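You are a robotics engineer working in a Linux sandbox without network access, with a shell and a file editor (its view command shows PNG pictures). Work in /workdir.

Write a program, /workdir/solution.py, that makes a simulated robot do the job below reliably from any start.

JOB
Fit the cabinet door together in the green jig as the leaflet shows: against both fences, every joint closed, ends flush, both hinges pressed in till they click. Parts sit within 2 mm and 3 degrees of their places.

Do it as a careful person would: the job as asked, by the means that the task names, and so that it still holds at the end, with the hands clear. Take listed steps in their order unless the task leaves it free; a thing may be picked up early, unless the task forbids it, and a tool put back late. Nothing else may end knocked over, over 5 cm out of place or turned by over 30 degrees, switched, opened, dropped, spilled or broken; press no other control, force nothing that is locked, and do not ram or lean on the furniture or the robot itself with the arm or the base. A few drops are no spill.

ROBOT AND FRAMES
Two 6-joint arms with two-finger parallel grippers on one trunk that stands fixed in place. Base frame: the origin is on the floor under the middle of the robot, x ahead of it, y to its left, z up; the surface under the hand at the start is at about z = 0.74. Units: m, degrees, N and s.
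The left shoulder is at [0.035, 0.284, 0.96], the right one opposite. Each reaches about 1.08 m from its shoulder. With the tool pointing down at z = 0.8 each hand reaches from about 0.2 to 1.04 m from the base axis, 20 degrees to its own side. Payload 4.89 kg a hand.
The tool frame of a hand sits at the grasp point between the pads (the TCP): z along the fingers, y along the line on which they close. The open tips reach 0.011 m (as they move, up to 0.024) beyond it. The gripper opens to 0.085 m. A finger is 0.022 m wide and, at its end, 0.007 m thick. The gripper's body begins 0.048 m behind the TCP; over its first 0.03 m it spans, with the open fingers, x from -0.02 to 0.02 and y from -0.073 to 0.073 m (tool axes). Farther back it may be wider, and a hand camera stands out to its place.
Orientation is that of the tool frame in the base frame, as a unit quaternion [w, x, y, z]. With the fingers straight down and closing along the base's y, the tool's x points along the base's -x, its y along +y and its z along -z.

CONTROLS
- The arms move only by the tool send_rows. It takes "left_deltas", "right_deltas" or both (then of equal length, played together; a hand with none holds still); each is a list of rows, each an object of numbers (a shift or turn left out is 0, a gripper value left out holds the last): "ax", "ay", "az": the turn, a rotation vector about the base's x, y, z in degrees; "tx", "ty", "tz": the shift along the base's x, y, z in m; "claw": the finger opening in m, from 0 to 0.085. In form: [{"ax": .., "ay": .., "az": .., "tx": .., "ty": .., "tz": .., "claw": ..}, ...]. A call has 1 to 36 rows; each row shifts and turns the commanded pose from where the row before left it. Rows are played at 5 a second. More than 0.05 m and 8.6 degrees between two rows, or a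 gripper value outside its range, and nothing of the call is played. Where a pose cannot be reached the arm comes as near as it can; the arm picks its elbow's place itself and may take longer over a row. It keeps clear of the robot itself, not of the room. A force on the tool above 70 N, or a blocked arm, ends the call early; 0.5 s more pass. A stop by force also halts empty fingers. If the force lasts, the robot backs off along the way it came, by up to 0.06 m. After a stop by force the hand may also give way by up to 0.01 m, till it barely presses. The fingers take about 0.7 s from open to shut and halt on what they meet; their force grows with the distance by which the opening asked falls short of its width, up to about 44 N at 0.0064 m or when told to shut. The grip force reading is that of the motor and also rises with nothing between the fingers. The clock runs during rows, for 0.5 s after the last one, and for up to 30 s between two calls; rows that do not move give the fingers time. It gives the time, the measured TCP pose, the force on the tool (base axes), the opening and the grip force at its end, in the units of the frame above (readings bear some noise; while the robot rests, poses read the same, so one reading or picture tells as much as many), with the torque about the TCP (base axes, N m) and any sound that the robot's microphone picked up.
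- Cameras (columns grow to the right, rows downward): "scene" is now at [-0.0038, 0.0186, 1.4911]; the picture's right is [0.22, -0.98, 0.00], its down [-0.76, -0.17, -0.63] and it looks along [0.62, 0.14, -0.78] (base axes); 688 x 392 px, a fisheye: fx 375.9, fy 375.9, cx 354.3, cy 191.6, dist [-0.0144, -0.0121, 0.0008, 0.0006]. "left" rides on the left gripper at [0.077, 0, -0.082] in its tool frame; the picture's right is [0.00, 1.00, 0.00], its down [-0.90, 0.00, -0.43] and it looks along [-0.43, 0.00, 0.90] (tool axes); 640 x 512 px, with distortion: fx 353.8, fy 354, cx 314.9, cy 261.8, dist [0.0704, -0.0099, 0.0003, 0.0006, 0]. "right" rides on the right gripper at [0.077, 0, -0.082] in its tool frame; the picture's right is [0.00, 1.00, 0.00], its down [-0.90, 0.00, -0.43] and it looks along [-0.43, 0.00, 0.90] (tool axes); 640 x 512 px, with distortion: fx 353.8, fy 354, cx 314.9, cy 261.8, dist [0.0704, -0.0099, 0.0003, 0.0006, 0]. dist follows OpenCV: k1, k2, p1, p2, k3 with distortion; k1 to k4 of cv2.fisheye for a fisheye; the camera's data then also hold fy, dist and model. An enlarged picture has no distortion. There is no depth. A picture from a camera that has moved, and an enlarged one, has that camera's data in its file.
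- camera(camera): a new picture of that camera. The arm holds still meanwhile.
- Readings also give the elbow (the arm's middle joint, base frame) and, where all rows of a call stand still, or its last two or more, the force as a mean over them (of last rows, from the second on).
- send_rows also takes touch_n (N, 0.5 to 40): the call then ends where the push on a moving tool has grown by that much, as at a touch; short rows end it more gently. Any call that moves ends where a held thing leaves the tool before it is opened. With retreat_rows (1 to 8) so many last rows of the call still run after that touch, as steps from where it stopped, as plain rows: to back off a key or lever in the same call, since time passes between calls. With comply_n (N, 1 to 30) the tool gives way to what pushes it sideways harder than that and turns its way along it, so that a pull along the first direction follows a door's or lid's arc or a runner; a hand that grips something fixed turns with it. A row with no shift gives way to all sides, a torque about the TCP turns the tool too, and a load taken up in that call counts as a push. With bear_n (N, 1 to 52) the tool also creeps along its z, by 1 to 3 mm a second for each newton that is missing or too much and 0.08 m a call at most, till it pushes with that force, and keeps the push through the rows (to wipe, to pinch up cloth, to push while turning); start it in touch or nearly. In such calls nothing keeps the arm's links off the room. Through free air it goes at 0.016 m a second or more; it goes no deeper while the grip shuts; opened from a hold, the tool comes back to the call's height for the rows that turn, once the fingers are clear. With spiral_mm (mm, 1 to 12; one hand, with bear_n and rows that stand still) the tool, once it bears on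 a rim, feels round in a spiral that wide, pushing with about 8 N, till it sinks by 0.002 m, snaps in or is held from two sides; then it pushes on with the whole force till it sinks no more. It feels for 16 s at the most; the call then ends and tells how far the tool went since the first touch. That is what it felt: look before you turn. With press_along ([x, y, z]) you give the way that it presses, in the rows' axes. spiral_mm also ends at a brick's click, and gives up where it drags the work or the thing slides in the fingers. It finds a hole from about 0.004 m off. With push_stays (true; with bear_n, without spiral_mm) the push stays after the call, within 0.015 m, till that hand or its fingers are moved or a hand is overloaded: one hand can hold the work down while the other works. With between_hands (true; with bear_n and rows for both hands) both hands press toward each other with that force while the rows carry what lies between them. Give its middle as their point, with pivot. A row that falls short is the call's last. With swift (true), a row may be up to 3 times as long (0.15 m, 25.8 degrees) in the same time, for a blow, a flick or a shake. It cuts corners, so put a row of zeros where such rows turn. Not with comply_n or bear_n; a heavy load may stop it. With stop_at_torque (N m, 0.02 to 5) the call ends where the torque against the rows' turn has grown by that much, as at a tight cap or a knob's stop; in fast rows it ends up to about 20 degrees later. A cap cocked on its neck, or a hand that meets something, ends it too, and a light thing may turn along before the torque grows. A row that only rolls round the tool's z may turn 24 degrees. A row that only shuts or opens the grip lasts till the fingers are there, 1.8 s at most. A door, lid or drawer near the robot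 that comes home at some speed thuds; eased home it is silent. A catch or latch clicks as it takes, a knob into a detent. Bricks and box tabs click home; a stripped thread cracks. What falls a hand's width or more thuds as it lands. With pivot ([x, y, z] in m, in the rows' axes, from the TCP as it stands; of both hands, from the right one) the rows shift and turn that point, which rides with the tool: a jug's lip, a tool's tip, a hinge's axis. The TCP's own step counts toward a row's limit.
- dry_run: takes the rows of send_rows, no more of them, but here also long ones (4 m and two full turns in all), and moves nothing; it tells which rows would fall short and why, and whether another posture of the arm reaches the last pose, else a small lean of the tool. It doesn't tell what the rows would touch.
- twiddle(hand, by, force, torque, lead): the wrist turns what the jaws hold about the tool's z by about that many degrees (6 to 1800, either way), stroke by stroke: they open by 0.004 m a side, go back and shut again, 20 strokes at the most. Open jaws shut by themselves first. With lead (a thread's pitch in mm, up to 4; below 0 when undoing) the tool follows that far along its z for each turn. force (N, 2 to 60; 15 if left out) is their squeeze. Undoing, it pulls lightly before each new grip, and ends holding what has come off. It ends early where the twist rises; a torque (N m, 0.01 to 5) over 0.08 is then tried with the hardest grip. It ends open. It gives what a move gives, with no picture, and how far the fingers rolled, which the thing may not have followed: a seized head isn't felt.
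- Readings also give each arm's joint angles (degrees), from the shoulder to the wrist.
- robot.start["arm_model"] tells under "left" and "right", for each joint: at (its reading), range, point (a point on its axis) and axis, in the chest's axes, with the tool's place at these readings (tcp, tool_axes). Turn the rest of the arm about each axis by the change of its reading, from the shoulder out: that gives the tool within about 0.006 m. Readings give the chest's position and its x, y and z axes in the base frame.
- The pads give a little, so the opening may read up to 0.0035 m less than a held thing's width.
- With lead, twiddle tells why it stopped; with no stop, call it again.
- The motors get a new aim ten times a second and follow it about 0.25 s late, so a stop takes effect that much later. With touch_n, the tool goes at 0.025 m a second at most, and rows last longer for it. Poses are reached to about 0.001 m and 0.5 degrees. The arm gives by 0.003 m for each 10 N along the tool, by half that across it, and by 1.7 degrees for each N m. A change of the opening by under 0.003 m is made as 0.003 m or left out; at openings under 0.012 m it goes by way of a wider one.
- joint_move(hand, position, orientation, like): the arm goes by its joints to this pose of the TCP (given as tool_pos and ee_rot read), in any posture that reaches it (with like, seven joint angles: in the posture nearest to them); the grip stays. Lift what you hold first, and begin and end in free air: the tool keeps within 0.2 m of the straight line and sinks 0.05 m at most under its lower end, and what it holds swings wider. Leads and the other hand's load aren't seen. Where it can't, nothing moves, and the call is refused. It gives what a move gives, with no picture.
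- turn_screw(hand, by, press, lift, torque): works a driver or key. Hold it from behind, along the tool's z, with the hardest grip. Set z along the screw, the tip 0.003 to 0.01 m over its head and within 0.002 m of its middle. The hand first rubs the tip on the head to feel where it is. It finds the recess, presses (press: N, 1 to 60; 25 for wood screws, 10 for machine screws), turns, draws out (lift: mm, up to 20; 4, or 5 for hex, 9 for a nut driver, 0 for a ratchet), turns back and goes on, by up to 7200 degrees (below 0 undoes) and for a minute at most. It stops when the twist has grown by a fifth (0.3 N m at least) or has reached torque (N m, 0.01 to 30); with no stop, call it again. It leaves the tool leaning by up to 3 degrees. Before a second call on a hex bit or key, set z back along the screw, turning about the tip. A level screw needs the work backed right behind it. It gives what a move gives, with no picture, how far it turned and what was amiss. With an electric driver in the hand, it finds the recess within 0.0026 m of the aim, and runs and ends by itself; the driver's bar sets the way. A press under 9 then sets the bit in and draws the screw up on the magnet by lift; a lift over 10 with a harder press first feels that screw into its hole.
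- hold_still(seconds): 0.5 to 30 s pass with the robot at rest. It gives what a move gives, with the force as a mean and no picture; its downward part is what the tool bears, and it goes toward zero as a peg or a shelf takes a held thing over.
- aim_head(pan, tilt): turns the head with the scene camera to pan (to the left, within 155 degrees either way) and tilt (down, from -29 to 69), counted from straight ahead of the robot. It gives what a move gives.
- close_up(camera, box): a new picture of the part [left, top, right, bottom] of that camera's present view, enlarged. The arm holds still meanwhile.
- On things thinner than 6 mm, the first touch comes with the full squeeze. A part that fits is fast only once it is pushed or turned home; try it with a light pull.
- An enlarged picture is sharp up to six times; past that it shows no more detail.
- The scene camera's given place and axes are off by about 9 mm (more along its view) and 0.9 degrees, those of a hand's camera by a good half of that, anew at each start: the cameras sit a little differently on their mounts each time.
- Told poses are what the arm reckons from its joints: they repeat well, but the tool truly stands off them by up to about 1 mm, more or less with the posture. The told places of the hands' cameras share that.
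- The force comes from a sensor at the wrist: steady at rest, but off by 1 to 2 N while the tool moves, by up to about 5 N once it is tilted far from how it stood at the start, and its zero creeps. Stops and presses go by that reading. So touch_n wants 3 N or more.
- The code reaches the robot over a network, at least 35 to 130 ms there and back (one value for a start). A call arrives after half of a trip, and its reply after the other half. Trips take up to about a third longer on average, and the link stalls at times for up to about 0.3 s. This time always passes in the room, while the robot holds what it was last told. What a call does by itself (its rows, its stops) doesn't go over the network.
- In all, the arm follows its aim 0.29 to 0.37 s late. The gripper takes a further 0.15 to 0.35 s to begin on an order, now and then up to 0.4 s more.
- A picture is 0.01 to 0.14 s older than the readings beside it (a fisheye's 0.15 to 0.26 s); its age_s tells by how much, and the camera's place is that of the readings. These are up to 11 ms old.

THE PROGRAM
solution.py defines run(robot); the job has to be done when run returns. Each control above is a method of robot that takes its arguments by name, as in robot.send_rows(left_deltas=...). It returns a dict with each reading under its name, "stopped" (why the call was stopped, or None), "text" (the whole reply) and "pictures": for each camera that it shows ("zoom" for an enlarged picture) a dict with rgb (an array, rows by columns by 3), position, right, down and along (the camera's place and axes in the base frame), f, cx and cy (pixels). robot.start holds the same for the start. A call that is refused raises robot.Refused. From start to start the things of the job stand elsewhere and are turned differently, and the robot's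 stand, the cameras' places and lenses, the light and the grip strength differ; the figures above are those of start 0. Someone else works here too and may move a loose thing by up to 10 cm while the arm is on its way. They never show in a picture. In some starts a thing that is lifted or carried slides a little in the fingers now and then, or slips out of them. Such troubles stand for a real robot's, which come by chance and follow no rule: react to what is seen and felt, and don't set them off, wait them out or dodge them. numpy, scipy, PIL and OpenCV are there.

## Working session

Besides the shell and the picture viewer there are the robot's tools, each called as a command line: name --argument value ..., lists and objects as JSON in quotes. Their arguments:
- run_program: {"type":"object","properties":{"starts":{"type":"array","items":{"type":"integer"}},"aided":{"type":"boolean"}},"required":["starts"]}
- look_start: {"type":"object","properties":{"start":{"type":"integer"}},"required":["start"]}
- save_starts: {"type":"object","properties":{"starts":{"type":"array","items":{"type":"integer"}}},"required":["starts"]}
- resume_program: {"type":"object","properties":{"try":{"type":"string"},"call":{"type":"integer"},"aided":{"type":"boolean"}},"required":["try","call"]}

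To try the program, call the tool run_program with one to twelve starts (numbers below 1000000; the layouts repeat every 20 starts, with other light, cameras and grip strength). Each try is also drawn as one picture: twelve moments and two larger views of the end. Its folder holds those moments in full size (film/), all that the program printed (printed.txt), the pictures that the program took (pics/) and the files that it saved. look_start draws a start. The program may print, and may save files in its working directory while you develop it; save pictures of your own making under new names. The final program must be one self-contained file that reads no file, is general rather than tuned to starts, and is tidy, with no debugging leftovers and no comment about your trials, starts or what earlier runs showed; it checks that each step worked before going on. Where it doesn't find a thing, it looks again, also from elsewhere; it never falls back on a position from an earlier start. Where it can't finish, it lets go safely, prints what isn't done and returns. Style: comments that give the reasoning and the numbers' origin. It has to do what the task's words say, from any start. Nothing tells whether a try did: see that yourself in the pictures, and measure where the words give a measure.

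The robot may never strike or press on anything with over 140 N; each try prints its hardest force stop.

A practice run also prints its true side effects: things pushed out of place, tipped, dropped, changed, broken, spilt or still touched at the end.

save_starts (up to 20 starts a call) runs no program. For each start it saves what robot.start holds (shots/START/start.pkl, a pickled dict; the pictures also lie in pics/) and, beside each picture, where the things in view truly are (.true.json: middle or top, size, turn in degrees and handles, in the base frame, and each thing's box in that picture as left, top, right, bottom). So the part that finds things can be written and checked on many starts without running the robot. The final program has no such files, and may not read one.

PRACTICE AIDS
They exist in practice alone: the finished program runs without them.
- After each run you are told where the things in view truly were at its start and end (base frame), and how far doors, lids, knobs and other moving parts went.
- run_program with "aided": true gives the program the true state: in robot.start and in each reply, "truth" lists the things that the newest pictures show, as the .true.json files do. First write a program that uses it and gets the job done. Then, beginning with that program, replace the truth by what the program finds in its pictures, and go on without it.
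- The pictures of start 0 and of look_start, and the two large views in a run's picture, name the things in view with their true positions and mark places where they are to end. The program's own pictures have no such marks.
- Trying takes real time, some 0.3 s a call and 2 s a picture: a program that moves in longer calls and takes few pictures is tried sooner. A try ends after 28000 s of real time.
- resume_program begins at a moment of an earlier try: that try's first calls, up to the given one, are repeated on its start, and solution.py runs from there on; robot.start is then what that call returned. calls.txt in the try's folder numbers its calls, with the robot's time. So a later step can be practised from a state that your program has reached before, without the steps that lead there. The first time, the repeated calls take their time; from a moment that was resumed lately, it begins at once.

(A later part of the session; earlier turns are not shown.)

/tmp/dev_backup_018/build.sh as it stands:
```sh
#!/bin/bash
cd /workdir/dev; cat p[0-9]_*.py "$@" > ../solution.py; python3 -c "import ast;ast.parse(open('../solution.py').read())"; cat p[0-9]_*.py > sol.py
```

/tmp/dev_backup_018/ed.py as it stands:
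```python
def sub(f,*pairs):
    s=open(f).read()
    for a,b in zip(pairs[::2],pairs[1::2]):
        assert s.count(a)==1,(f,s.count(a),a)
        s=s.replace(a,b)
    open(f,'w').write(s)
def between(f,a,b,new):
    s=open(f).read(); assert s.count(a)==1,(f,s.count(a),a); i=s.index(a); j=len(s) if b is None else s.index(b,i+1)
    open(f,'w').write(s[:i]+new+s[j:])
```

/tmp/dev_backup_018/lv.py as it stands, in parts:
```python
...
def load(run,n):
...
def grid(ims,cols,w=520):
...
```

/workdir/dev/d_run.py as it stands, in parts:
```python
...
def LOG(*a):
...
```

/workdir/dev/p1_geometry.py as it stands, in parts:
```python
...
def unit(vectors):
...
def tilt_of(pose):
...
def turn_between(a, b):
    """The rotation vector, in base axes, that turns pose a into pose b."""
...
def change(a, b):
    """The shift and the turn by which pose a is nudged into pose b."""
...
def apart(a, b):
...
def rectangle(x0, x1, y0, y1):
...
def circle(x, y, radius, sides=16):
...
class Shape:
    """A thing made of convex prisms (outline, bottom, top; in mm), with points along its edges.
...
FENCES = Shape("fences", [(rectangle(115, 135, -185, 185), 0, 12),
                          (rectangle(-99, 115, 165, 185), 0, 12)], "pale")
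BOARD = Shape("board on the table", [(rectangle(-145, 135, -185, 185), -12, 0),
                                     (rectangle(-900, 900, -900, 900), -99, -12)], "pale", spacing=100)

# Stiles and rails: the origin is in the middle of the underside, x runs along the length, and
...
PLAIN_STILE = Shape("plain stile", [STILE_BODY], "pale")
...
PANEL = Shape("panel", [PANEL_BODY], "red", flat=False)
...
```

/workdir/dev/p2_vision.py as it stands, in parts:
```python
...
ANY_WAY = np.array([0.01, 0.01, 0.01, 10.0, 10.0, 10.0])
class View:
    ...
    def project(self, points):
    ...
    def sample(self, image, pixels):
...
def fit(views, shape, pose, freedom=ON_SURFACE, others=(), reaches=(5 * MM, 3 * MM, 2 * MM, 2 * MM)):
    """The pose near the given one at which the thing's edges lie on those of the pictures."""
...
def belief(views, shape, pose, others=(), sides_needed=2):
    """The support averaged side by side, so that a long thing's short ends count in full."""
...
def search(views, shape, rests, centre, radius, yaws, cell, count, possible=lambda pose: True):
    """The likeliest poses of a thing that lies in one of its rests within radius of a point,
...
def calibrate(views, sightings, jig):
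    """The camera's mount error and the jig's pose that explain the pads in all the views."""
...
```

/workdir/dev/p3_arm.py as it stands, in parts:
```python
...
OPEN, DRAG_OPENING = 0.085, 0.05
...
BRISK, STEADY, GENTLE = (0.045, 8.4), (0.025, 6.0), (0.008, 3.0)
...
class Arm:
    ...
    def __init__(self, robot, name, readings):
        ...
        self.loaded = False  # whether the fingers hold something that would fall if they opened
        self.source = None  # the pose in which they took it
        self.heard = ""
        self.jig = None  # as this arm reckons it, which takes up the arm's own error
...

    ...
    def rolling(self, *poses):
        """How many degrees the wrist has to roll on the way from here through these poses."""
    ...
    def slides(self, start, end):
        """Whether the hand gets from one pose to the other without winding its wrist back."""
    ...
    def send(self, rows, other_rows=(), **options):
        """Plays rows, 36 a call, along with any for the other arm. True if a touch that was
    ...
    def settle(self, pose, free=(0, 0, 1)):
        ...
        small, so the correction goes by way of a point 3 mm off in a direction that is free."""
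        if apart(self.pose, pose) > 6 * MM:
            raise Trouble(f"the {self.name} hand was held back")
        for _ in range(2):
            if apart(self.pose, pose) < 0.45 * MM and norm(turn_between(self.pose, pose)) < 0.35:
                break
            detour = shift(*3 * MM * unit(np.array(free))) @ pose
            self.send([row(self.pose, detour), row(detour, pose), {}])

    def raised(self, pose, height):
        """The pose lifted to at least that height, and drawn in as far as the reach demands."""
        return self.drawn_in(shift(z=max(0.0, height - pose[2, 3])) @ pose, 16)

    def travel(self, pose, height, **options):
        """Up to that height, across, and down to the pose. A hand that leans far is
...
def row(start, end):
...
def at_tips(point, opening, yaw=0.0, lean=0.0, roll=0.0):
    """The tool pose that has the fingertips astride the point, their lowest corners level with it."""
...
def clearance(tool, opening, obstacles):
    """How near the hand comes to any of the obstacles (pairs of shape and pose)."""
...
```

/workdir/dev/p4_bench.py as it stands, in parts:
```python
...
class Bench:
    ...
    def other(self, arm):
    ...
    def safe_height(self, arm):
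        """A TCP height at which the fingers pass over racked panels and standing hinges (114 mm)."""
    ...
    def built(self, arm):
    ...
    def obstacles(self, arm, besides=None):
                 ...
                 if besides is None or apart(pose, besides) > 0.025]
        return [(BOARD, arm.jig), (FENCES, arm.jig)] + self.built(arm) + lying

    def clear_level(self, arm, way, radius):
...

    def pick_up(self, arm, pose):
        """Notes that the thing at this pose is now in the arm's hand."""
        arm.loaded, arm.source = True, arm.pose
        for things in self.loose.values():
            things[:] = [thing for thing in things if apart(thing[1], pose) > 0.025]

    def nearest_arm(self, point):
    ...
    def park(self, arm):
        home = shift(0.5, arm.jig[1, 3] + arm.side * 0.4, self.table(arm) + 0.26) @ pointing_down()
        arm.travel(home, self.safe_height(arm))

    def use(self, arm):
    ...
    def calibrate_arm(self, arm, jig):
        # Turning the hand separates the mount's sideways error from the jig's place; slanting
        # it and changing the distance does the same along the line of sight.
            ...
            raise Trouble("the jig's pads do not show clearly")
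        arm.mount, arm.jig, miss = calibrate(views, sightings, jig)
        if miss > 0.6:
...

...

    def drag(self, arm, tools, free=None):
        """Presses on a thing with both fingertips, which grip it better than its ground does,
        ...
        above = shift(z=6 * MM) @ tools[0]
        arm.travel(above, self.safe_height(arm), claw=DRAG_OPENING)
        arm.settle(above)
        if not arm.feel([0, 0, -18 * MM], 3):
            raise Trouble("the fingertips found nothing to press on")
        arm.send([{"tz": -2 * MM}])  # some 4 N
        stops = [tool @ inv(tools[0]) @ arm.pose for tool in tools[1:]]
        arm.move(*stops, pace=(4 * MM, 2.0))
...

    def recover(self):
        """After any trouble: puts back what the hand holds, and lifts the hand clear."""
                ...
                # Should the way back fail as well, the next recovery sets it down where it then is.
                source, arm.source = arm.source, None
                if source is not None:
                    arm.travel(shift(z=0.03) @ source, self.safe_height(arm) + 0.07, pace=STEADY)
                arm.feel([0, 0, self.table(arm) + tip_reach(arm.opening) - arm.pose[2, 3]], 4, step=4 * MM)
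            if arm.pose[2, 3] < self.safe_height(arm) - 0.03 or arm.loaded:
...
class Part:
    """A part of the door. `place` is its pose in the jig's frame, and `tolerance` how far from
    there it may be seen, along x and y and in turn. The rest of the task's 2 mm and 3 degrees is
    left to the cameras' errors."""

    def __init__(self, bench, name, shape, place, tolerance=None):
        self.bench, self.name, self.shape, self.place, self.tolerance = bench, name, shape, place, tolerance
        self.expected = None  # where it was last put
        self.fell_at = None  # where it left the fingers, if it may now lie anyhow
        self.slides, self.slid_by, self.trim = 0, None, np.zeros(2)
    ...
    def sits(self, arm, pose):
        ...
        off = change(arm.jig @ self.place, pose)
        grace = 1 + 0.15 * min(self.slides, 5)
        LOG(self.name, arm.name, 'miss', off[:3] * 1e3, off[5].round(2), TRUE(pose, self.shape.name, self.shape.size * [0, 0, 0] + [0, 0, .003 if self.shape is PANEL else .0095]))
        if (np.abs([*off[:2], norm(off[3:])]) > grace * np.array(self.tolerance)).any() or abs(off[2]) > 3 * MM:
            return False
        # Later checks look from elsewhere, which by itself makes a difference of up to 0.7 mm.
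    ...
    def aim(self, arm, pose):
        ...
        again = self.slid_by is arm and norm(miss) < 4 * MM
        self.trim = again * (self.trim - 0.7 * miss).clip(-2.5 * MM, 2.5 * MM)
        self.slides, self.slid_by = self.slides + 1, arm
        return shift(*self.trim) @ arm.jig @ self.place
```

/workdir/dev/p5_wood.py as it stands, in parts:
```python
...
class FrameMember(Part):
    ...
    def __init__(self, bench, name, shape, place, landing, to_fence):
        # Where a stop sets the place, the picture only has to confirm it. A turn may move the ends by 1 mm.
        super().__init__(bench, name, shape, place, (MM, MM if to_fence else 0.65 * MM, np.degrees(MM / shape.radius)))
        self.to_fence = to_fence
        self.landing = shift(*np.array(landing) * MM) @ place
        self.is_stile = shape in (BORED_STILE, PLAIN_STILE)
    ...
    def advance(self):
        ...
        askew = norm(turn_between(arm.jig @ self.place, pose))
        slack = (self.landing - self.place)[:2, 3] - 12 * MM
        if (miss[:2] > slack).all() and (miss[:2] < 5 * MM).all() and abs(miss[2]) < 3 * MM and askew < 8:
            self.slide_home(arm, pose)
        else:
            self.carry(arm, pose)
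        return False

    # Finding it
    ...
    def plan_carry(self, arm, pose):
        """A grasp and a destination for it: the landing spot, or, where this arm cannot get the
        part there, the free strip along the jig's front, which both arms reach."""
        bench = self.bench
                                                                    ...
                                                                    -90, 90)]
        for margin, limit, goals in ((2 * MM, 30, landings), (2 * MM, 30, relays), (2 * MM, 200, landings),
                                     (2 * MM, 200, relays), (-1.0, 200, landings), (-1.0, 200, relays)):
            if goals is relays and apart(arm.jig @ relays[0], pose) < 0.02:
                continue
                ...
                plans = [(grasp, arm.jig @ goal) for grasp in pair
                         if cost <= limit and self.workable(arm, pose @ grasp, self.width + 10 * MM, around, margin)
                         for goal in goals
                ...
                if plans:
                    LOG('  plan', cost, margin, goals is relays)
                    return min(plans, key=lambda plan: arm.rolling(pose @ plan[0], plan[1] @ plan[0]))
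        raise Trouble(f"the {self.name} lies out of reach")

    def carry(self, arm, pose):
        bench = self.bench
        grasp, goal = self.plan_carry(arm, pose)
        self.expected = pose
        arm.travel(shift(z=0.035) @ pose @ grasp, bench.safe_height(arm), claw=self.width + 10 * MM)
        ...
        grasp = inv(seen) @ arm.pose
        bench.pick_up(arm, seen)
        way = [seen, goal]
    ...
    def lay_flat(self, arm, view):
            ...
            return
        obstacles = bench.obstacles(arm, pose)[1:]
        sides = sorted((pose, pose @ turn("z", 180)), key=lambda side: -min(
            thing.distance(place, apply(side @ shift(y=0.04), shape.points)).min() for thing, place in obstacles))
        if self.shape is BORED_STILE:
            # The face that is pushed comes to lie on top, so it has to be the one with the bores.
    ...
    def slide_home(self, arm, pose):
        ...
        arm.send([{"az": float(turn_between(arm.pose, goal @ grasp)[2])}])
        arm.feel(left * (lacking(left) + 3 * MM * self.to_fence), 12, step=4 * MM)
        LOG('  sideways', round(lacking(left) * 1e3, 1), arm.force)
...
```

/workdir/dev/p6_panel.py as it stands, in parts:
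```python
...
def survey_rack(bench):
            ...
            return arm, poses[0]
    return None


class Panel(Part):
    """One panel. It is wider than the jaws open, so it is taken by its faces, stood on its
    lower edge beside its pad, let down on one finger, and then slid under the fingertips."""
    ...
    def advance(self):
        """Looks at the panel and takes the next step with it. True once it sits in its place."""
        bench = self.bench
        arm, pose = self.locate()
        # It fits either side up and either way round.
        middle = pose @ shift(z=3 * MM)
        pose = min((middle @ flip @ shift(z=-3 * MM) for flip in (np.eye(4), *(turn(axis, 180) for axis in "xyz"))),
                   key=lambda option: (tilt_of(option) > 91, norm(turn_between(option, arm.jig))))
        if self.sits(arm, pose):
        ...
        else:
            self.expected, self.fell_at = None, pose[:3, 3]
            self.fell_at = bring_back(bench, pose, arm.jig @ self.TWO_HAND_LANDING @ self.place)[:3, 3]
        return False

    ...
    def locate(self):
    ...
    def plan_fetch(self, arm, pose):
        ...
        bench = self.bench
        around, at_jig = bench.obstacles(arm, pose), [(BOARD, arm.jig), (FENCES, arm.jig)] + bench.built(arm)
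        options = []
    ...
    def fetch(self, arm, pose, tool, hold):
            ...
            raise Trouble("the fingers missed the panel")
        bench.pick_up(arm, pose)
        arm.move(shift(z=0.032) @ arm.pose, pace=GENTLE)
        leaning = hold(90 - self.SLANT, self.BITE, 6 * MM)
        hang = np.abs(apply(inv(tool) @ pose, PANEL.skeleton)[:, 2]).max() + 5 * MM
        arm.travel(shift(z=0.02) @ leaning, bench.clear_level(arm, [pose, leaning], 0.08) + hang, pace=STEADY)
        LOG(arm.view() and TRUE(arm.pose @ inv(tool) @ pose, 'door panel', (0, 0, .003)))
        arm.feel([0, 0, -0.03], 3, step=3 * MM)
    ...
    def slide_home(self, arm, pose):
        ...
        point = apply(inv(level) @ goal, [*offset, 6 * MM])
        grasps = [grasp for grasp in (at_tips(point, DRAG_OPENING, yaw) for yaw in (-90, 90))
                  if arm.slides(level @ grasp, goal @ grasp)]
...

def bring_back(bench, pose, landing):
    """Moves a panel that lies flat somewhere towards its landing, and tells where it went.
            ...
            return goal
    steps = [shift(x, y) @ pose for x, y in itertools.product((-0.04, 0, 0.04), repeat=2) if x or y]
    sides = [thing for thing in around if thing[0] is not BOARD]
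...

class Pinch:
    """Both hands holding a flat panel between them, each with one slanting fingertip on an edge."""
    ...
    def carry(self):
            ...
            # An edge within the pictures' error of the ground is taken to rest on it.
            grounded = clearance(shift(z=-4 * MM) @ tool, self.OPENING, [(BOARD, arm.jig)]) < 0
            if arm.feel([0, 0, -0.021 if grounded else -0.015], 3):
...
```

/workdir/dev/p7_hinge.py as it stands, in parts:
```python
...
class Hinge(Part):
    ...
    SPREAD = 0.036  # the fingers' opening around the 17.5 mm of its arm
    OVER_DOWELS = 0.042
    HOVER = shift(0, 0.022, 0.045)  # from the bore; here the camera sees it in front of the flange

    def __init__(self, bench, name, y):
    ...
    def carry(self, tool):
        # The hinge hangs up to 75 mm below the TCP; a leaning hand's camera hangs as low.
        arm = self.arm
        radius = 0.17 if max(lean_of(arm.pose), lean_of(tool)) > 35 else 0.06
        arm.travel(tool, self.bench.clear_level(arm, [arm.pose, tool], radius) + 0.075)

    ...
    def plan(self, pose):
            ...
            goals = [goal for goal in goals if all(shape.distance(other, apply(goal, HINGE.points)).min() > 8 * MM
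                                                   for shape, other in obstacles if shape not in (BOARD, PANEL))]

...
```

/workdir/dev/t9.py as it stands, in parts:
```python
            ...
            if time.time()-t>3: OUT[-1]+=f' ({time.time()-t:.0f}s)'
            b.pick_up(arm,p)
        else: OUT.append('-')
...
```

```bash
cd /workdir/dev; mv hook.py hook_cal.txt 2>/dev/null; cat > c1.py <<'E'
from lv import *
J={7:(.725,.05),13:(.775,-.05),9:(.825,.1),3:(.625,0),2:(.775,.15),10:(.725,.15),18:(.675,-.05),0:(.775,.05)}
subs={'old':[0,1,2,3],'+45':[0,1,2,3,4,5],'12345':[1,2,3,4,5],'+67':[0,1,2,3,6,7],'+4589':[0,1,2,3,4,5,8,9],'all':list(range(10))}
R={k:[] for k in subs}
for s,(x,y) in J.items():
    run=f'025_start{s}'; V=pickle.load(open(f'/workdir/runs/{run}/views.pkl','rb'))
    for hand in('left','right'):
        vs=[load(run,n) for n in sorted(V) if V[n]['hand']==hand]; jig=vs[-1].info['jig']; mount=inv(vs[-1].told)@vs[-1].pose
        assert len(vs)==16,len(vs)
        for k,idx in subs.items():
            for v in vs: v.pose=v.told@mount
            S=[fit([v],PADS,jig,ANY_WAY) for v in vs]
            m,j,miss=calibrate([vs[i] for i in idx],[S[i] for i in idx],jig); dz=j[2,3]-jig[2,3]; j[2,3]=jig[2,3]
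            for v in vs: v.pose=v.told@m
            E=np.array([(apply(fit([v],PADS,j),[0,yy,0])-apply(j,[0,yy,0]))[:2]*1e3 for v,yy in zip(vs[10:],[.07]*3+[-.07]*3)])
            R[k].append([yaw_of(j),(j[0,3]-x)*1e3,(j[1,3]-y)*1e3,dz*1e3,np.abs(E).max(),np.sqrt((E**2).mean()),miss])
for k in R:
    a=np.array(R[k]); print(k,'rms',np.sqrt((a**2).mean(0)),'max',np.abs(a).max(0)); print('   yaw',a[:,0])
E
python3 c1.py
```

```text
old rms [0.28 0.7  0.75 0.87 0.77 0.41 0.12] max [0.64 1.86 1.77 2.06 1.2  0.67 0.17]
   yaw [ 0.64 -0.02  0.36  0.26 -0.09  0.08 -0.01 -0.29  0.35  0.48  0.31  0.15 -0.18 -0.24  0.    0.11]
+45 rms [0.05 0.7  0.72 0.79 0.55 0.29 0.13] max [0.1  1.84 1.78 2.15 1.   0.6  0.16]
   yaw [ 0.06  0.03  0.06 -0.08  0.1  -0.05 -0.01 -0.02  0.03  0.   -0.   -0.06 -0.02 -0.05 -0.04  0.03]
12345 rms [0.05 0.7  0.72 0.81 0.55 0.3  0.12] max [0.11 1.85 1.78 2.17 1.   0.6  0.17]
   yaw [ 0.05  0.03  0.04 -0.09  0.11 -0.06 -0.   -0.03  0.03 -0.01 -0.01 -0.11 -0.01 -0.05 -0.04  0.  ]
+67 rms [0.06 0.63 0.76 0.8  0.58 0.31 0.13] max [0.14 1.41 1.78 1.91 1.   0.53 0.17]
   yaw [-0.01  0.06  0.02 -0.07  0.07  0.03  0.04 -0.09 -0.    0.05  0.14 -0.08 -0.07 -0.01  0.05 -0.01]
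+4589 rms [0.04 0.69 0.74 0.54 0.44 0.22 0.14] max [0.08 1.75 1.85 1.06 0.67 0.31 0.17]
   yaw [ 0.04  0.06 -0.02 -0.02  0.02 -0.02 -0.05  0.03  0.03  0.   -0.08 -0.02 -0.    0.    0.05 -0.01]
all rms [0.03 0.68 0.75 0.54 0.44 0.22 0.15] max [0.07 1.68 1.85 1.13 0.71 0.31 0.19]
   yaw [ 0.03  0.07 -0.01 -0.04  0.05 -0.   -0.03  0.    0.01 -0.02 -0.03 -0.05 -0.03 -0.    0.05 -0.01]
```

```bash
cd /workdir/dev; cat > q.py <<'E'
from ed import *
between('p4_bench.py','''        # Turning the hand separates the mount's''','''        arm.mount, arm.jig, miss = calibrate''','''        # Turning the hand separates the mount's sideways error from the jig's place, and slanting
        # it does the same along the line of sight. Aiming off to each side separates their turns.
        views, sightings = [], []
        mirror = np.array([1, arm.side, 1])
        for distance, yaw, slant, aside in ((0.36, -15, (0.1, 0), (0, 0)), (0.27, 60, (0.3, 0.2), (0, 0)),
                                            (0.3, 0, (0, 0), (0, 0.11)), (0.3, 0, (0, 0), (0, -0.11)),
                                            (0.27, -15, (0.8, -0.2), (0, 0)), (0.28, -90, (0, 0), (-0.12, 0)),
                                            (0.28, -90, (0, 0), (0.12, 0)), (0.27, -105, (-0.1, -0.4), (0, 0))):
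            view = self.look(arm, apply(jig, mirror * (*aside, 0)), distance, mirror * (*slant, -1), yaw=arm.side * yaw)
            pose = search([view], PADS, [shift(z=jig[2, 3])], jig[:3, 3], 0.07,
                          yaw_of(jig) + np.arange(-9, 10, 3), 3 * MM, 1)[0]
            pose = fit([view], PADS, fit([view], PADS, pose, ANY_WAY, reaches=(8 * MM, 6 * MM)), ANY_WAY)
            LOG('  pads', round(belief([view], PADS, pose), 2))
            if belief([view], PADS, pose) > 0.7:
                views.append(view)
                sightings.append(pose)
        if len(views) < 5:
            raise Trouble("the jig's pads do not show clearly")
''')
sub('p4_bench.py','''    there it may be seen, along x and y and in turn. The rest of the task's 2 mm and 3 degrees is
    left to the cameras' errors."""

    def __init__(self, bench, name, shape, place, tolerance=None):
        self.bench, self.name, self.shape, self.place, self.tolerance = bench, name, shape, place, tolerance
''','''    there it may be seen, along x and y and in turn. The rest of the task's 2 mm and 3 degrees is
    left to the cameras' errors. `stops` tells along which of x and y it goes home against something."""

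    def __init__(self, bench, name, shape, place, tolerance=None, stops=(False, False)):
        self.bench, self.name, self.shape, self.place = bench, name, shape, place
        self.tolerance, self.stops = tolerance, np.array(stops)
''','''        grace = 1 + 0.15 * min(self.slides, 5)
''','''        grace = 1 + 0.15 * min(self.slides, 5)
        # It cannot lie beyond a stop, so a little of that is the camera's error.
        off[:2] -= self.stops * off[:2].clip(0, 1.5 * MM)
''','''        self.trim = again * (self.trim - 0.7 * miss).clip(-2.5 * MM, 2.5 * MM)
''','''        self.trim = again * ~self.stops * (self.trim - 0.7 * miss).clip(-2.5 * MM, 2.5 * MM)
''')
sub('p5_wood.py','''        super().__init__(bench, name, shape, place, (MM, MM if to_fence else 0.65 * MM, np.degrees(MM / shape.radius)))
        self.to_fence = to_fence
''','''        tolerance = MM, MM if to_fence else 0.65 * MM, np.degrees(MM / shape.radius)
        super().__init__(bench, name, shape, place, tolerance, stops=(True, to_fence))
''','3 * MM * self.to_fence','4 * MM * self.stops[1]')
E
python3 q.py; ./build.sh d_run.py; grep -n -A14 'first panel' ../runs/024_start8/log.txt | sed -n 1,40p | cut -c1-200
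```

```text
49:[100 192s] -- first panel
50-[106 202s]   rack 0.64 [0.63 0.59 0.14]
51:[106 202s] first panel right miss [  90.12 -404.8    42.6 ] -40.6 at [ 917.81 -234.02  801.87] yaw -52.2 tilt 90.0
52-[106 202s]   plan 0 0.106 0 0 0
53-[108 205s]   last look 0.78
54-[110 209s]   took 0.006 [0.4 0.5 0. ]
55-[111 212s] STOPPED stopped in row 7 (right hand): the held thing left the tool; the commanded pose is now the measured one
56-[111 212s] TROUBLE a part slipped out of the fingers
57:[111 212s] -- first panel
58-[114 216s]   fallen rough 0.71 [ 0.92 -0.23  0.8 ]
59-[118 222s]   fallen 0.64
60:[118 222s] first panel right miss [  91.73 -405.     40.77] -41.39 at [ 919.43 -234.24  800.07] yaw -52.6 tilt 89.4
61-[118 222s]   plan 1 0.106 0 0 0
62-[120 225s]   last look 0.79
63-[122 230s]   took 0.006 [0.  0.  0.7]
64-[125 238s] at [810.5  164.27 823.92] yaw -0.0 tilt 55.3
65-[126 241s]   down [-0.93  0.79 -2.11] 0.006 [ 1.3 -1.8 -2.4]
66:[129 250s] -- first panel
67-[132 258s]   on pad 0.97
68:[132 258s] first panel left miss [-13.32 -16.91   0.9 ] 0.02 at [811.32 152.45 762.27] yaw 0.3 tilt 0.0
69-[138 270s]   dragged [0.15 0.33 0.06] [-2.3 -2.7  5.1]
70:[139 271s] -- first panel
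71-[142 275s]   on pad 0.97
72:[142 275s] first panel left miss [-0.62  0.11  0.  ] -0.02 at [824.02 169.47 761.37] yaw 0.3 tilt 0.0
73-[142 275s] -- middle rail
74-[146 284s]   seen [0.9  0.78 0.37]
75-[146 284s]   grooves [np.True_, np.True_]
76-[146 284s]   grooves None
77-[148 286s]   inspect [ 774.2  -145.24  740.87] -10.4 0.9
78-[148 286s]   grooves [np.True_, np.True_]
79-[148 286s] middle rail right miss [ -50.94 -244.17  -12.  ] -10.3 at [ 774.2  -145.24  750.37] yaw -10.4 tilt 0.0
80-[148 286s]   plan 0 0.002 False
81-[150 289s]   last look [ 0.25 -0.31 -0.  ] 0.84
82-[154 297s]   took 0.05 [-0.4  0.4  0.6] [ 0.24 -0.15  0.61]
83-[154 297s]   level 0.046
84-[156 301s] at [739.07  87.05 783.97] yaw -0.0 tilt 0.2
85-[159 307s]   down [ 0.32  0.05 -0.  ]
86-[161 310s] -- middle rail
--
143:[264 511s] -- first panel
```

run_program --starts '[15,7]' --aided true

```text
start 15: the program ran to its end; ended at 729 s after 410 calls; force stops 0; side effects: none; picture: runs/026_start15/film.png
truly, at the start (base frame, m): bored stile middle [0.649, 0.285, 0.749], turned -2.0 degrees; plain stile middle [0.646, 0.392, 0.749], turned 5.0 degrees; end rail middle [0.568, -0.275, 0.749], turned -81.0 degrees; middle rail middle [0.571, -0.187, 0.749], turned -94.0 degrees; end rail middle [0.606, -0.422, 0.749], turned 160.0 degrees; door panel middle [0.728, -0.276, 0.801], turned 0.0 degrees; door panel middle [0.796, -0.26, 0.801], turned 0.0 degrees; press-in hinge middle [0.593, 0.516, 0.759], turned 7.0 degrees; press-in hinge middle [0.72, 0.555, 0.749], turned -73.0 degrees; panel holder middle [0.762, -0.268, 0.757], turned -77.0 degrees; hinge holder middle [0.67, 0.48, 0.751], turned 0.0 degrees
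truly, at the end (base frame, m): bored stile middle [0.762, 0.05, 0.761], turned -90.0 degrees; plain stile middle [0.588, 0.05, 0.761], turned -90.0 degrees; end rail middle [0.675, 0.19, 0.761], turned -90.0 degrees; middle rail middle [0.675, 0.05, 0.761], turned -90.0 degrees; end rail middle [0.675, -0.09, 0.761], turned 90.0 degrees; door panel middle [0.677, 0.12, 0.761], turned -90.0 degrees; door panel middle [0.676, -0.02, 0.761], turned -90.0 degrees; press-in hinge middle [0.769, 0.15, 0.802], turned -90.0 degrees; press-in hinge middle [0.769, -0.05, 0.802], turned -90.0 degrees; hinge holder middle [0.67, 0.48, 0.751], turned 0.0 degrees; panel holder middle [0.763, -0.268, 0.757], turned -77.0 degrees

start 7: the program ran to its end; ended at 503 s after 317 calls; force stops 0; side effects: none; picture: runs/026_start7/film.png
truly, at the start (base frame, m): bored stile middle [0.714, 0.293, 0.749], turned -1.0 degrees; plain stile middle [0.824, 0.396, 0.749], turned 7.0 degrees; end rail middle [0.622, -0.307, 0.749], turned -89.0 degrees; middle rail middle [0.613, -0.224, 0.749], turned -75.0 degrees; end rail middle [0.705, -0.465, 0.749], turned -92.0 degrees; door panel middle [0.796, -0.279, 0.801], turned 0.0 degrees; door panel middle [0.861, -0.255, 0.801], turned 0.0 degrees; press-in hinge middle [0.78, 0.638, 0.749], turned -150.0 degrees; press-in hinge middle [0.883, 0.569, 0.749], turned 45.0 degrees; panel holder middle [0.829, -0.267, 0.757], turned -69.0 degrees
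truly, at the end (base frame, m): bored stile middle [0.754, 0.019, 0.768], turned -97.0 degrees; plain stile middle [0.824, 0.396, 0.749], turned 7.0 degrees; end rail middle [0.622, -0.307, 0.749], turned -89.0 degrees; middle rail middle [0.613, -0.224, 0.749], turned -75.0 degrees; end rail middle [0.705, -0.465, 0.749], turned -92.0 degrees; door panel middle [0.796, -0.279, 0.801], turned 0.0 degrees; door panel middle [0.861, -0.255, 0.801], turned 0.0 degrees; press-in hinge middle [0.78, 0.638, 0.749], turned -150.0 degrees; press-in hinge middle [0.883, 0.569, 0.749], turned 45.0 degrees; hinge holder middle [0.769, 0.525, 0.751], turned -10.0 degrees; panel holder middle [0.829, -0.267, 0.757], turned -69.0 degrees
bored stile: the left hand was held back
bored stile: a part slipped out of the fingers
bored stile: the bored stile is nowhere to be seen
bored stile: the bored stile is nowhere to be seen
the bored stile is nowhere to be seen
```

```bash
cd /workdir; grep -v pads runs/026_start7/log.txt | head -48 | cut -c1-220; echo; grep -n 'left \[\|right \[\|panel.*miss\|dragged\|TROUBLE' runs/026_start15/log.txt | cut -c1-220; grep pads runs/026_start*/log.txt | awk '{print $4}' | sort | head -3
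```

```text
[42 66s] left [724.48  49.44 752.07] -0.05 [-1.42  2.26  3.  ]
[42 66s] right [724.14  49.42 751.97] -0.01 [ 1.18  0.61 11.92]
[42 66s] -- bored stile
[45 71s]   seen [0.97 0.96]
[45 71s]   bores [0.04 0.91]
[45 71s]   bores [0.01 0.01]
[47 73s]   inspect [714.29 293.12 740.07] 178.7 0.97
[47 73s]   bores [0.03 0.91]
[47 73s] bored stile left miss [-97.19 242.26 -12.  ] 88.74 at [714.29 293.12 749.57] yaw -1.3 tilt 0.0 err [0.29 0.12 0.57] true yaw -1.0 tilt 0
[47 73s]   plan 0 0.002 False
[49 76s]   last look [ 0.07 -0.26  0.  ] 0.94
[51 81s]   took 0.0562 [-0.5 -0.6  0.5] [0.24 0.34 0.03]
[51 81s]   level 0.046
[53 88s] at [799.03  37.24 783.47] yaw -90.0 tilt 0.1 err [0.03 0.24 0.47] true yaw -90.0 tilt 0
[54 91s]   down [ 0.09 -0.05  0.1 ]
[56 94s] -- bored stile
[59 99s]   confirm 0.96
[59 99s] bored stile left miss [-12.29 -12.35   0.  ] 0.02 at [799.18  37.02 761.57] yaw -90.0 tilt 0.0 err [-0.82  0.02  0.57] true yaw -90.0 tilt 0
[64 108s]   took 0.0562 [-0.4 -0.8  0. ] [-0.08  0.38  0.24]
[67 111s]   sideways -3.5 [-0.3 -2.5  2.4]
[68 113s]   ahead -0.7 -3.9 [-1.  -0.3  0.2]
[70 116s] -- bored stile
[73 121s]   confirm 0.95
[73 121s] bored stile left miss [  0.  -27.5   0. ] 0.01 at [811.55  21.86 761.57] yaw -90.0 tilt 0.0 err [-0.45 -1.14  0.57] true yaw -90.0 tilt 0
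[73 121s]   plan 0 -1.0 False
[75 124s]   last look [0.51 0.17 0.  ] 0.95
[79 132s]   took 0.0562 [-3.3  0.4 16.2] [-0.06 -0.53  5.13]
[79 132s]   level 0.046
[81 136s] at [797.63  38.53 774.97] yaw -90.0 tilt 1.1 err [-0.37 -0.47 -0.03] true yaw -90.0 tilt 2
[81 136s] TROUBLE the left hand was held back
[81 136s] -- bored stile
[82 140s] STOPPED stopped in row 17 (left hand): the held thing left the tool; the commanded pose is now the measured one
[82 140s] TROUBLE a part slipped out of the fingers
[82 140s] -- bored stile
[87 148s]   seen [0.66]
[87 148s]   bores [0.   0.01]
[89 152s]   inspect [753.8   15.2  752.07] 83.0 0.57
[93 156s]   slanted 0.95 at [753.88  18.84 768.67] yaw 83.1 tilt 0.8 err [-0.12 -0.16  0.67] true yaw -97.0 tilt 180
[93 156s]   bores [0.   0.01]
[93 156s]   on edge 0.3 (array([0.74, 0.03, 0.75]), np.float64(83.16474783364792))
[95 160s]   seen [0.97 0.62]
[95 160s]   bores [0.02 0.01]
[95 160s]   bores [0.02 0.07]
[97 163s]   inspect [823.33 395.98 740.07] 6.8 0.97
[101 169s]   slanted 0.96 at [823.33 395.98 749.57] yaw 6.8 tilt 0.0 err [ 69.33 376.98 -18.43] true yaw -97.0 tilt 180
[101 169s]   bores [0.01 0.01]
[103 171s]   inspect [835.59 511.21 740.07] 169.6 0.51
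[107 177s]   slanted 0.38 at [836.77 511.84 749.38] yaw 169.5 tilt 7.0 err [ 82.77 492.84 -18.62] true yaw -97.0 tilt 180

17:[42 65s] left [675.61  49.66 752.37] -0.06 [3.63 0.34 8.38]
18:[42 65s] right [675.8   49.88 752.37] 0.0 [-1.86  1.87 -4.63]
67:[121 202s] first panel right miss [  56.23 -395.26   42.6 ] -59.41 at [ 729.1  -276.06  801.37] yaw -76.7 tilt 90.0 err [ 1.1  -0.06  0.37] true yaw 0.0 tilt 90
75:[136 236s] first panel right miss [-11.78 -16.86   0.  ] -0.2 at [664.02 103.02 761.77] yaw -0.2 tilt 0.0 err [1.02 0.02 0.77] true yaw -90.0 tilt 180
76:[144 251s]   dragged [0.41 0.22 0.46] [-2.  -1.2  3.8]
79:[148 256s] first panel right miss [-0.09 -0.21  0.  ] -0.18 at [675.7  119.68 761.77] yaw -0.2 tilt 0.0 err [12.7  16.68  0.77] true yaw -90.0 tilt 180
110:[200 338s] second panel right miss [ 124.92 -239.35   42.6 ] -59.57 at [ 797.8  -260.14  801.37] yaw -76.9 tilt 90.0 err [ 1.8  -0.14  0.37] true yaw 11.0 tilt 90
118:[216 372s] second panel right miss [ -9.47 -13.76   0.  ] 0.17 at [666.33 -33.88 761.77] yaw 0.2 tilt 0.0 err [1.33 0.12 0.77] true yaw -90.0 tilt 180
119:[223 386s]   dragged [0.   0.22 0.06] [-1.9 -1.1  4.5]
122:[227 392s] second panel right miss [ 0.67 -0.02 -0.  ] -0.14 at [676.47 -20.14 761.77] yaw -0.1 tilt 0.0 err [ 0.47 -0.14  0.77] true yaw -90.0 tilt 180
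152:[264 456s] first panel left miss [-0.11  0.   -0.  ] -0.35 at [675.58 119.66 761.77] yaw -0.4 tilt 0.0 err [ 0.58 -0.34  0.77] true yaw -90.0 tilt 180
158:[268 459s] second panel left miss [ 1.03  0.   -0.  ] -0.05 at [676.57 -20.34 761.77] yaw -0.1 tilt 0.0 err [ 0.57 -0.34  0.77] true yaw -90.0 tilt 180
0.94
0.94
0.94
```

```bash
cd /workdir/dev
cat > g1.py <<'E'
from lv import *
import glob,re,os
def grain(view,pose,half):
    x,y=(np.arange(-h,h+.1,.25) for h in half)
    pts=apply(pose,np.stack(np.meshgrid(x,y,[6.0]),-1)[:,:,0]*MM)
    g=np.log(view.sample(view.rgb.astype(np.float32),view.project(pts)).sum(-1)+30)
    return cv2.GaussianBlur(g,(0,0),S1)-cv2.GaussianBlur(g,(0,0),S2)
data=[]
for d in sorted(glob.glob('/workdir/runs/02[346]*')):
    L=open(d+'/log.txt').read().splitlines()
    for name in('first','second'):
        R=[]
        for l in L:
            m=re.match(r'\[(\d+) \d+s\] '+name+r' panel (\w+) miss.* at \[([^\]]*)\] yaw (\S+) tilt 0.0',l)
            if m: R.append((load(d[14:],int(m[1])),shift(*np.array(m[3].split(),float)*MM)@turn('z',float(m[4]))@shift(z=-.003),m[2]))
        if len(R)>=3: data.append((d[14:],name,R))
ims=[]
for S1,S2 in((1.5,8),(3,12),(4,30),(2,20)):
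    E=[]
    for run,name,R in data:
        a=grain(*R[0][:2],(40,32))
        for v,p,hand in R[1:]:
            b=grain(v,p,(44,36)); best=None
            for yaw in np.arange(-1,1.1,.25):
                c=cv2.matchTemplate(grain(v,p@turn('z',yaw),(44,36)),a,cv2.TM_CCOEFF_NORMED); j,i=np.unravel_index(c.argmax(),c.shape)
                best=max(best or (-1,),(c.max(),(i-16)/4,(j-16)/4,yaw))
            E.append(best)
        if S1==3: ims.append(cv2.cvtColor((128+a*4000).clip(0,255).astype(np.uint8),cv2.COLOR_GRAY2BGR))
    E=np.array(E); print(S1,S2,len(E),'corr',np.percentile(E[:,0],[0,10,50]),'x',np.percentile(abs(E[:,1]),[50,90,100]),'y',np.percentile(abs(E[:,2]),[50,90,100]))
grid(ims[:12],4,320)
E
python3 g1.py
```

```text
1.5 8 64 corr [0.18 0.26 0.44] x [1.5  3.75 4.  ] y [0.25 0.75 2.  ]
3 12 64 corr [0.45 0.6  0.75] x [1.75 3.93 4.  ] y [0.25 0.75 2.  ]
4 30 64 corr [0.46 0.61 0.8 ] x [2. 4. 4.] y [0.25 0.75 2.  ]
2 20 64 corr [0.44 0.56 0.75] x [2. 4. 4.] y [0.25 0.68 2.  ]
```

View /tmp/a.png

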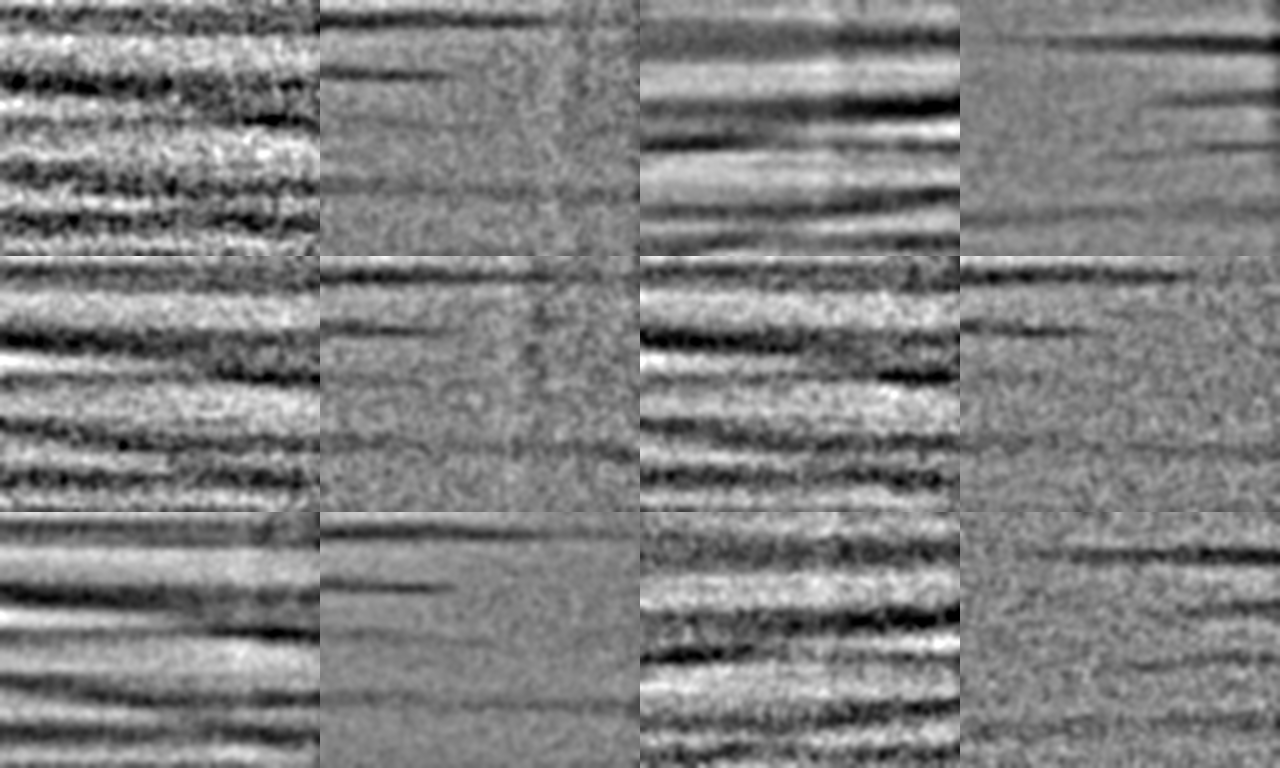

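```bash
cd /workdir/dev; grep -h 'plan [0-9.]* -1' ../runs/02[0-6]*/log.txt | head; cat > q.py <<'E'
from ed import *
sub('p1_geometry.py','''BOARD = Shape("board on the table", [(rectangle(-145, 135, -185, 185), -12, 0),
                                     (rectangle(-900, 900, -900, 900), -99, -12)], "pale", spacing=100)
''','''BOARD = Shape("board", [(rectangle(-145, 135, -185, 185), -12, 0)], "pale", spacing=100)
TABLE = Shape("table", [(rectangle(-900, 900, -900, 900), -99, -12)], "pale", spacing=100)
''')
sub('p3_arm.py','''        if apart(self.pose, pose) > 6 * MM:
            raise Trouble(f"the {self.name} hand was held back")
        for _ in range(2):
            if apart(self.pose, pose) < 0.45 * MM and norm(turn_between(self.pose, pose)) < 0.35:
                break
            detour = shift(*3 * MM * unit(np.array(free))) @ pose
            self.send([row(self.pose, detour), row(detour, pose), {}])
''','''        for _ in range(2):
            miss = apart(self.pose, pose)
            if miss > 6 * MM or miss < 0.45 * MM and norm(turn_between(self.pose, pose)) < 0.35:
                break
            detour = shift(*3 * MM * unit(np.array(free))) @ pose
            self.send([row(self.pose, detour), row(detour, pose), {}])
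        if apart(self.pose, pose) > 2.5 * MM:
            raise Trouble(f"the {self.name} hand was held back")
''','''        self.source = None  # the pose in which they took it
''','''        self.source = None  # the pose in which they took it, and how far it may hang below the TCP
''')
sub('p4_bench.py','''        return [(BOARD, arm.jig), (FENCES, arm.jig)] + self.built(arm) + lying
''','''        return [(TABLE, arm.jig), (BOARD, arm.jig), (FENCES, arm.jig)] + self.built(arm) + lying

    def room(self, arm, shape, pose, besides):
        """How far a thing at this pose would lie from all that rises above its underside."""
        points = apply(pose, shape.points * [1, 1, 0] + [0, 0, 3 * MM])
        return min((thing.distance(place, points).min() for thing, place in self.obstacles(arm, besides) + [(PADS, arm.jig)]
                    if apply(place, thing.skeleton)[:, 2].max() > points[:, 2].mean()), default=1.0)
''','''    def pick_up(self, arm, pose):
        """Notes that the thing at this pose is now in the arm's hand."""
        arm.loaded, arm.source = True, arm.pose
''','''    def pick_up(self, arm, pose, hang):
        """Notes that the thing at this pose is now in the arm's hand."""
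        arm.loaded, arm.source = True, (arm.pose, hang)
''','''    def drag(self, arm, tools, free=None):''','''    def drag(self, arm, tools, force=4, free=None):''',
'''        arm.travel(above, self.safe_height(arm), claw=DRAG_OPENING)
''','''        arm.travel(above, self.safe_height(arm) if apart(arm.pose, above) > 0.03 else 0.0, claw=DRAG_OPENING)
''',
'''        arm.send([{"tz": -2 * MM}])  # some 4 N
''','''        arm.send([{"tz": -force / 2 * MM}])  # arm and pads give half a millimetre for each newton
''','''    def recover(self):''','''    def drag_clear(self, arm, shape, pose):
        """Drags a thing that the fingers cannot get at away from its neighbours, and rather
        towards the robot than not. Gives its new pose."""
        def merit(goal):
            return (min(self.room(arm, shape, goal, pose), 0.025) - 0.2 * norm(goal[:3, 3] - arm.base)
                    + all(map(self.on_top, apply(goal, shape.points[::10] / 2))))

        goal = max((shift(*step) @ pose for step in circle(0, 0, 0.025)), key=merit)
        self.use(arm)
        for lean, yaw in itertools.product((0, 15, 30, 45), (90, -90, 45, -45, 135, -135, 0, 180)):
            grasp = at_tips([0, 0, shape.skeleton[:, 2].max()], DRAG_OPENING, yaw, lean)
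            if (arm.slides(shift(z=0.035) @ pose @ grasp, goal @ grasp)
                    and (np.abs(grasp[:2, 1]) * DRAG_OPENING < shape.size[:2] - 0.01).all()
                    and clearance(pose @ grasp, DRAG_OPENING, self.obstacles(arm, pose)) > 0):
                LOG('  drag clear', (goal - pose)[:2, 3] * 1e3, lean, yaw)
                self.drag(arm, [pose @ grasp, goal @ grasp], force=7)
                return goal
        raise Trouble(f"the {shape.name} lies out of reach")

    def recover(self):''','''                source, arm.source = arm.source, None
                if source is not None:
                    arm.travel(shift(z=0.03) @ source, self.safe_height(arm) + 0.07, pace=STEADY)
''','''                if arm.source is not None:
                    (source, hang), arm.source = arm.source, None
                    arm.travel(shift(z=0.03) @ source, self.clear_level(arm, [arm.pose, source], 0.1) + hang, pace=STEADY)
''')
sub('p5_wood.py','''        slack = (self.landing - self.place)[:2, 3] - 12 * MM
''','''        # Lengthwise it has a free lane on the board; across, pads and tongues are near.
        slack = (self.landing - self.place)[:2, 3] - 12 * MM - 0.06 * np.abs(self.place[:2, 0])
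''','''        else:
            self.carry(arm, pose)
''','''        elif plan := self.plan_carry(arm, pose):
            self.carry(arm, pose, *plan)
        else:
            self.expected = self.bench.drag_clear(arm, self.shape, pose)
''','''        part there, the free strip along the jig's front, which both arms reach."""''','''        part there, the free strip along the jig's front, which both arms reach; else None."""''',
'''        for margin, limit, goals in ((2 * MM, 30, landings), (2 * MM, 30, relays), (2 * MM, 200, landings),
                                     (2 * MM, 200, relays), (-1.0, 200, landings), (-1.0, 200, relays)):
''','''        for limit, goals in ((30, landings), (30, relays), (200, landings), (200, relays)):
''','around, margin)','around, 2 * MM)',"cost, margin, goals is relays","cost, goals is relays",
'''        raise Trouble(f"the {self.name} lies out of reach")

    def carry(self, arm, pose):
        bench = self.bench
        grasp, goal = self.plan_carry(arm, pose)
''','''        return None

    def carry(self, arm, pose, grasp, goal):
        bench = self.bench
''','bench.pick_up(arm, seen)','bench.pick_up(arm, seen, grasp[2, 3])',
'''        obstacles = bench.obstacles(arm, pose)[1:]
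        sides = sorted((pose, pose @ turn("z", 180)), key=lambda side: -min(
            thing.distance(place, apply(side @ shift(y=0.04), shape.points)).min() for thing, place in obstacles))
''','''        sides = sorted((pose, pose @ turn("z", 180)),
                       key=lambda side: -bench.room(arm, self.family, side @ shift(y=0.04), pose))
''')
sub('p6_panel.py','''        bench = self.bench
        arm, pose = self.locate()
''','''        bench = self.bench
        if any(part.shape is PLAIN_STILE for part in bench.fitted):
            self.centre()
            return True
        arm, pose = self.locate()
''','''        else:
            self.expected, self.fell_at = None, pose[:3, 3]
''','''        elif tilt_of(pose) > 45:
            raise Trouble(f"the {self.name} stands where the {arm.name} hand cannot take it")
        else:
            self.expected, self.fell_at = None, pose[:3, 3]
''','[(BOARD, arm.jig), (FENCES, arm.jig)] + bench.built(arm)','[(TABLE, arm.jig), (BOARD, arm.jig), (FENCES, arm.jig)] + bench.built(arm)',
'''        bench.pick_up(arm, pose)
''','''        hang = np.abs(apply(inv(tool) @ pose, PANEL.skeleton)[:, 2]).max() + 5 * MM
        bench.pick_up(arm, pose, hang)
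''','''        hang = np.abs(apply(inv(tool) @ pose, PANEL.skeleton)[:, 2]).max() + 5 * MM
        arm.travel(''','''        arm.travel(''','self.OPENING, [(BOARD, arm.jig)])','self.OPENING, [(TABLE, arm.jig), (BOARD, arm.jig)])')
between('p6_panel.py','''        grasps = [grasp for grasp in (at_tips(point, DRAG''','def bring_back','''        grasp = self.fingertips(arm, point, level, goal)
        self.expected, self.fell_at = arm.jig @ self.place, None
        self.bench.drag(arm, [stop @ grasp for stop in way], free=-arm.jig[:3, 0] - 0.5 * arm.jig[:3, 1])

    def centre(self):
        """The plain stile may have pushed the panel ahead of it, and now hides its last edge.
        So the panel is slid to the bottom of the far groove, and from there back by its play."""
        arm = self.bench.nearest_arm(self.expected[:3, 3])
        self.bench.use(arm)
        place = arm.jig @ self.place
        grasp = self.fingertips(arm, [0, 0, 6 * MM], place, place)
        for start, end in ((-2, 3), (3, 0.8)):
            self.bench.drag(arm, [place @ shift(x * MM) @ grasp for x in (start, end)])

    def fingertips(self, arm, point, start, end):
        """The hand's pose, in the panel's frame, in which to drag it from start to end."""
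        grasps = [grasp for grasp in (at_tips(point, DRAG_OPENING, yaw) for yaw in (-90, 90))
                  if arm.slides(start @ grasp, end @ grasp)]
        if not grasps:
            raise Trouble(f"the {self.name}'s place is out of reach")
        return min(grasps, key=lambda grasp: arm.rolling(start @ grasp))


''')
between('p6_panel.py','''    steps = [shift(x, y) @ pose for x, y''','class Pinch','''    return bench.drag_clear(bench.nearest_arm(pose[:3, 3]), PANEL, pose)


''')
sub('p7_hinge.py','shape not in (BOARD, PANEL)','shape not in (TABLE, BOARD, PANEL)','bench.pick_up(arm, pose)','bench.pick_up(arm, pose, self.HANG)',
'''        # The hinge hangs up to 75 mm below the TCP; a leaning hand's camera hangs as low.
''','','radius) + 0.075)','radius) + self.HANG)','''    OVER_DOWELS = 0.042
''','''    OVER_DOWELS = 0.042
    HANG = 0.075  # how far it reaches below the TCP; a leaning hand's camera hangs as low
''')
sub('t9.py','b.pick_up(arm,p)','b.pick_up(arm,p,0)')
E
python3 q.py; echo "0 1 2 3 4" > only.txt; cat > hook.py <<'E'
_c=complete
def complete(bench,part):
    _c(bench,part)
    if part.name=='second panel':
        for k in range(3):
            for p in [q for q in bench.fitted if q.shape is PANEL]:
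                if k==2: bench.use(bench.other(bench.working))
                p.centre(); bench.fitted.remove(p); arm,pose=p.locate(); bench.fitted.append(p); LOG('CENTRED',p.name,arm.name,change(arm.jig@p.place,pose)*[1e3,1e3,1e3,1,1,1])
        arm=bench.working; place=arm.jig@p.place; g=p.fingertips(arm,[0,0,.006],place,place); bench.drag(arm,[place@g,place@shift(.005)@g]); bench.fitted.remove(p); arm,pose=p.locate(); LOG('AT STOP',change(arm.jig@p.place,pose)*[1e3,1e3,1e3,1,1,1])
E
./build.sh d_run.py
```

```text
[145 257s]   plan 0 -1.0 False
[73 121s]   plan 0 -1.0 False
```

run_program --starts '[12]' --aided true

```text
start 12: the program ran to its end; ended at 591 s after 352 calls; force stops 0; side effects: none; picture: runs/027_start12/film.png
truly, at the start (base frame, m): bored stile middle [0.754, 0.305, 0.749], turned -173.0 degrees; plain stile middle [0.73, 0.401, 0.749], turned 0.0 degrees; end rail middle [0.635, -0.269, 0.749], turned 115.0 degrees; middle rail middle [0.64, -0.171, 0.749], turned 89.0 degrees; end rail middle [0.72, -0.483, 0.749], turned 29.0 degrees; door panel middle [0.783, -0.23, 0.801], turned 0.0 degrees; door panel middle [0.852, -0.244, 0.801], turned 0.0 degrees; press-in hinge middle [0.675, 0.555, 0.749], turned 77.0 degrees; press-in hinge middle [0.783, 0.561, 0.749], turned -9.0 degrees; hinge holder middle [0.72, 0.48, 0.751], turned 0.0 degrees; panel holder middle [0.818, -0.237, 0.757], turned -102.0 degrees
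truly, at the end (base frame, m): bored stile middle [0.812, 0.049, 0.761], turned -90.0 degrees; plain stile middle [0.73, 0.401, 0.749], turned 0.0 degrees; end rail middle [0.725, 0.19, 0.761], turned -90.0 degrees; middle rail middle [0.725, 0.049, 0.761], turned 90.0 degrees; end rail middle [0.72, -0.483, 0.749], turned 29.0 degrees; door panel middle [0.725, 0.119, 0.761], turned -90.0 degrees; door panel middle [0.727, -0.02, 0.761], turned -90.0 degrees; press-in hinge middle [0.675, 0.555, 0.749], turned 77.0 degrees; press-in hinge middle [0.783, 0.561, 0.749], turned -9.0 degrees; hinge holder middle [0.72, 0.48, 0.751], turned 0.0 degrees; panel holder middle [0.818, -0.237, 0.757], turned -102.0 degrees
```

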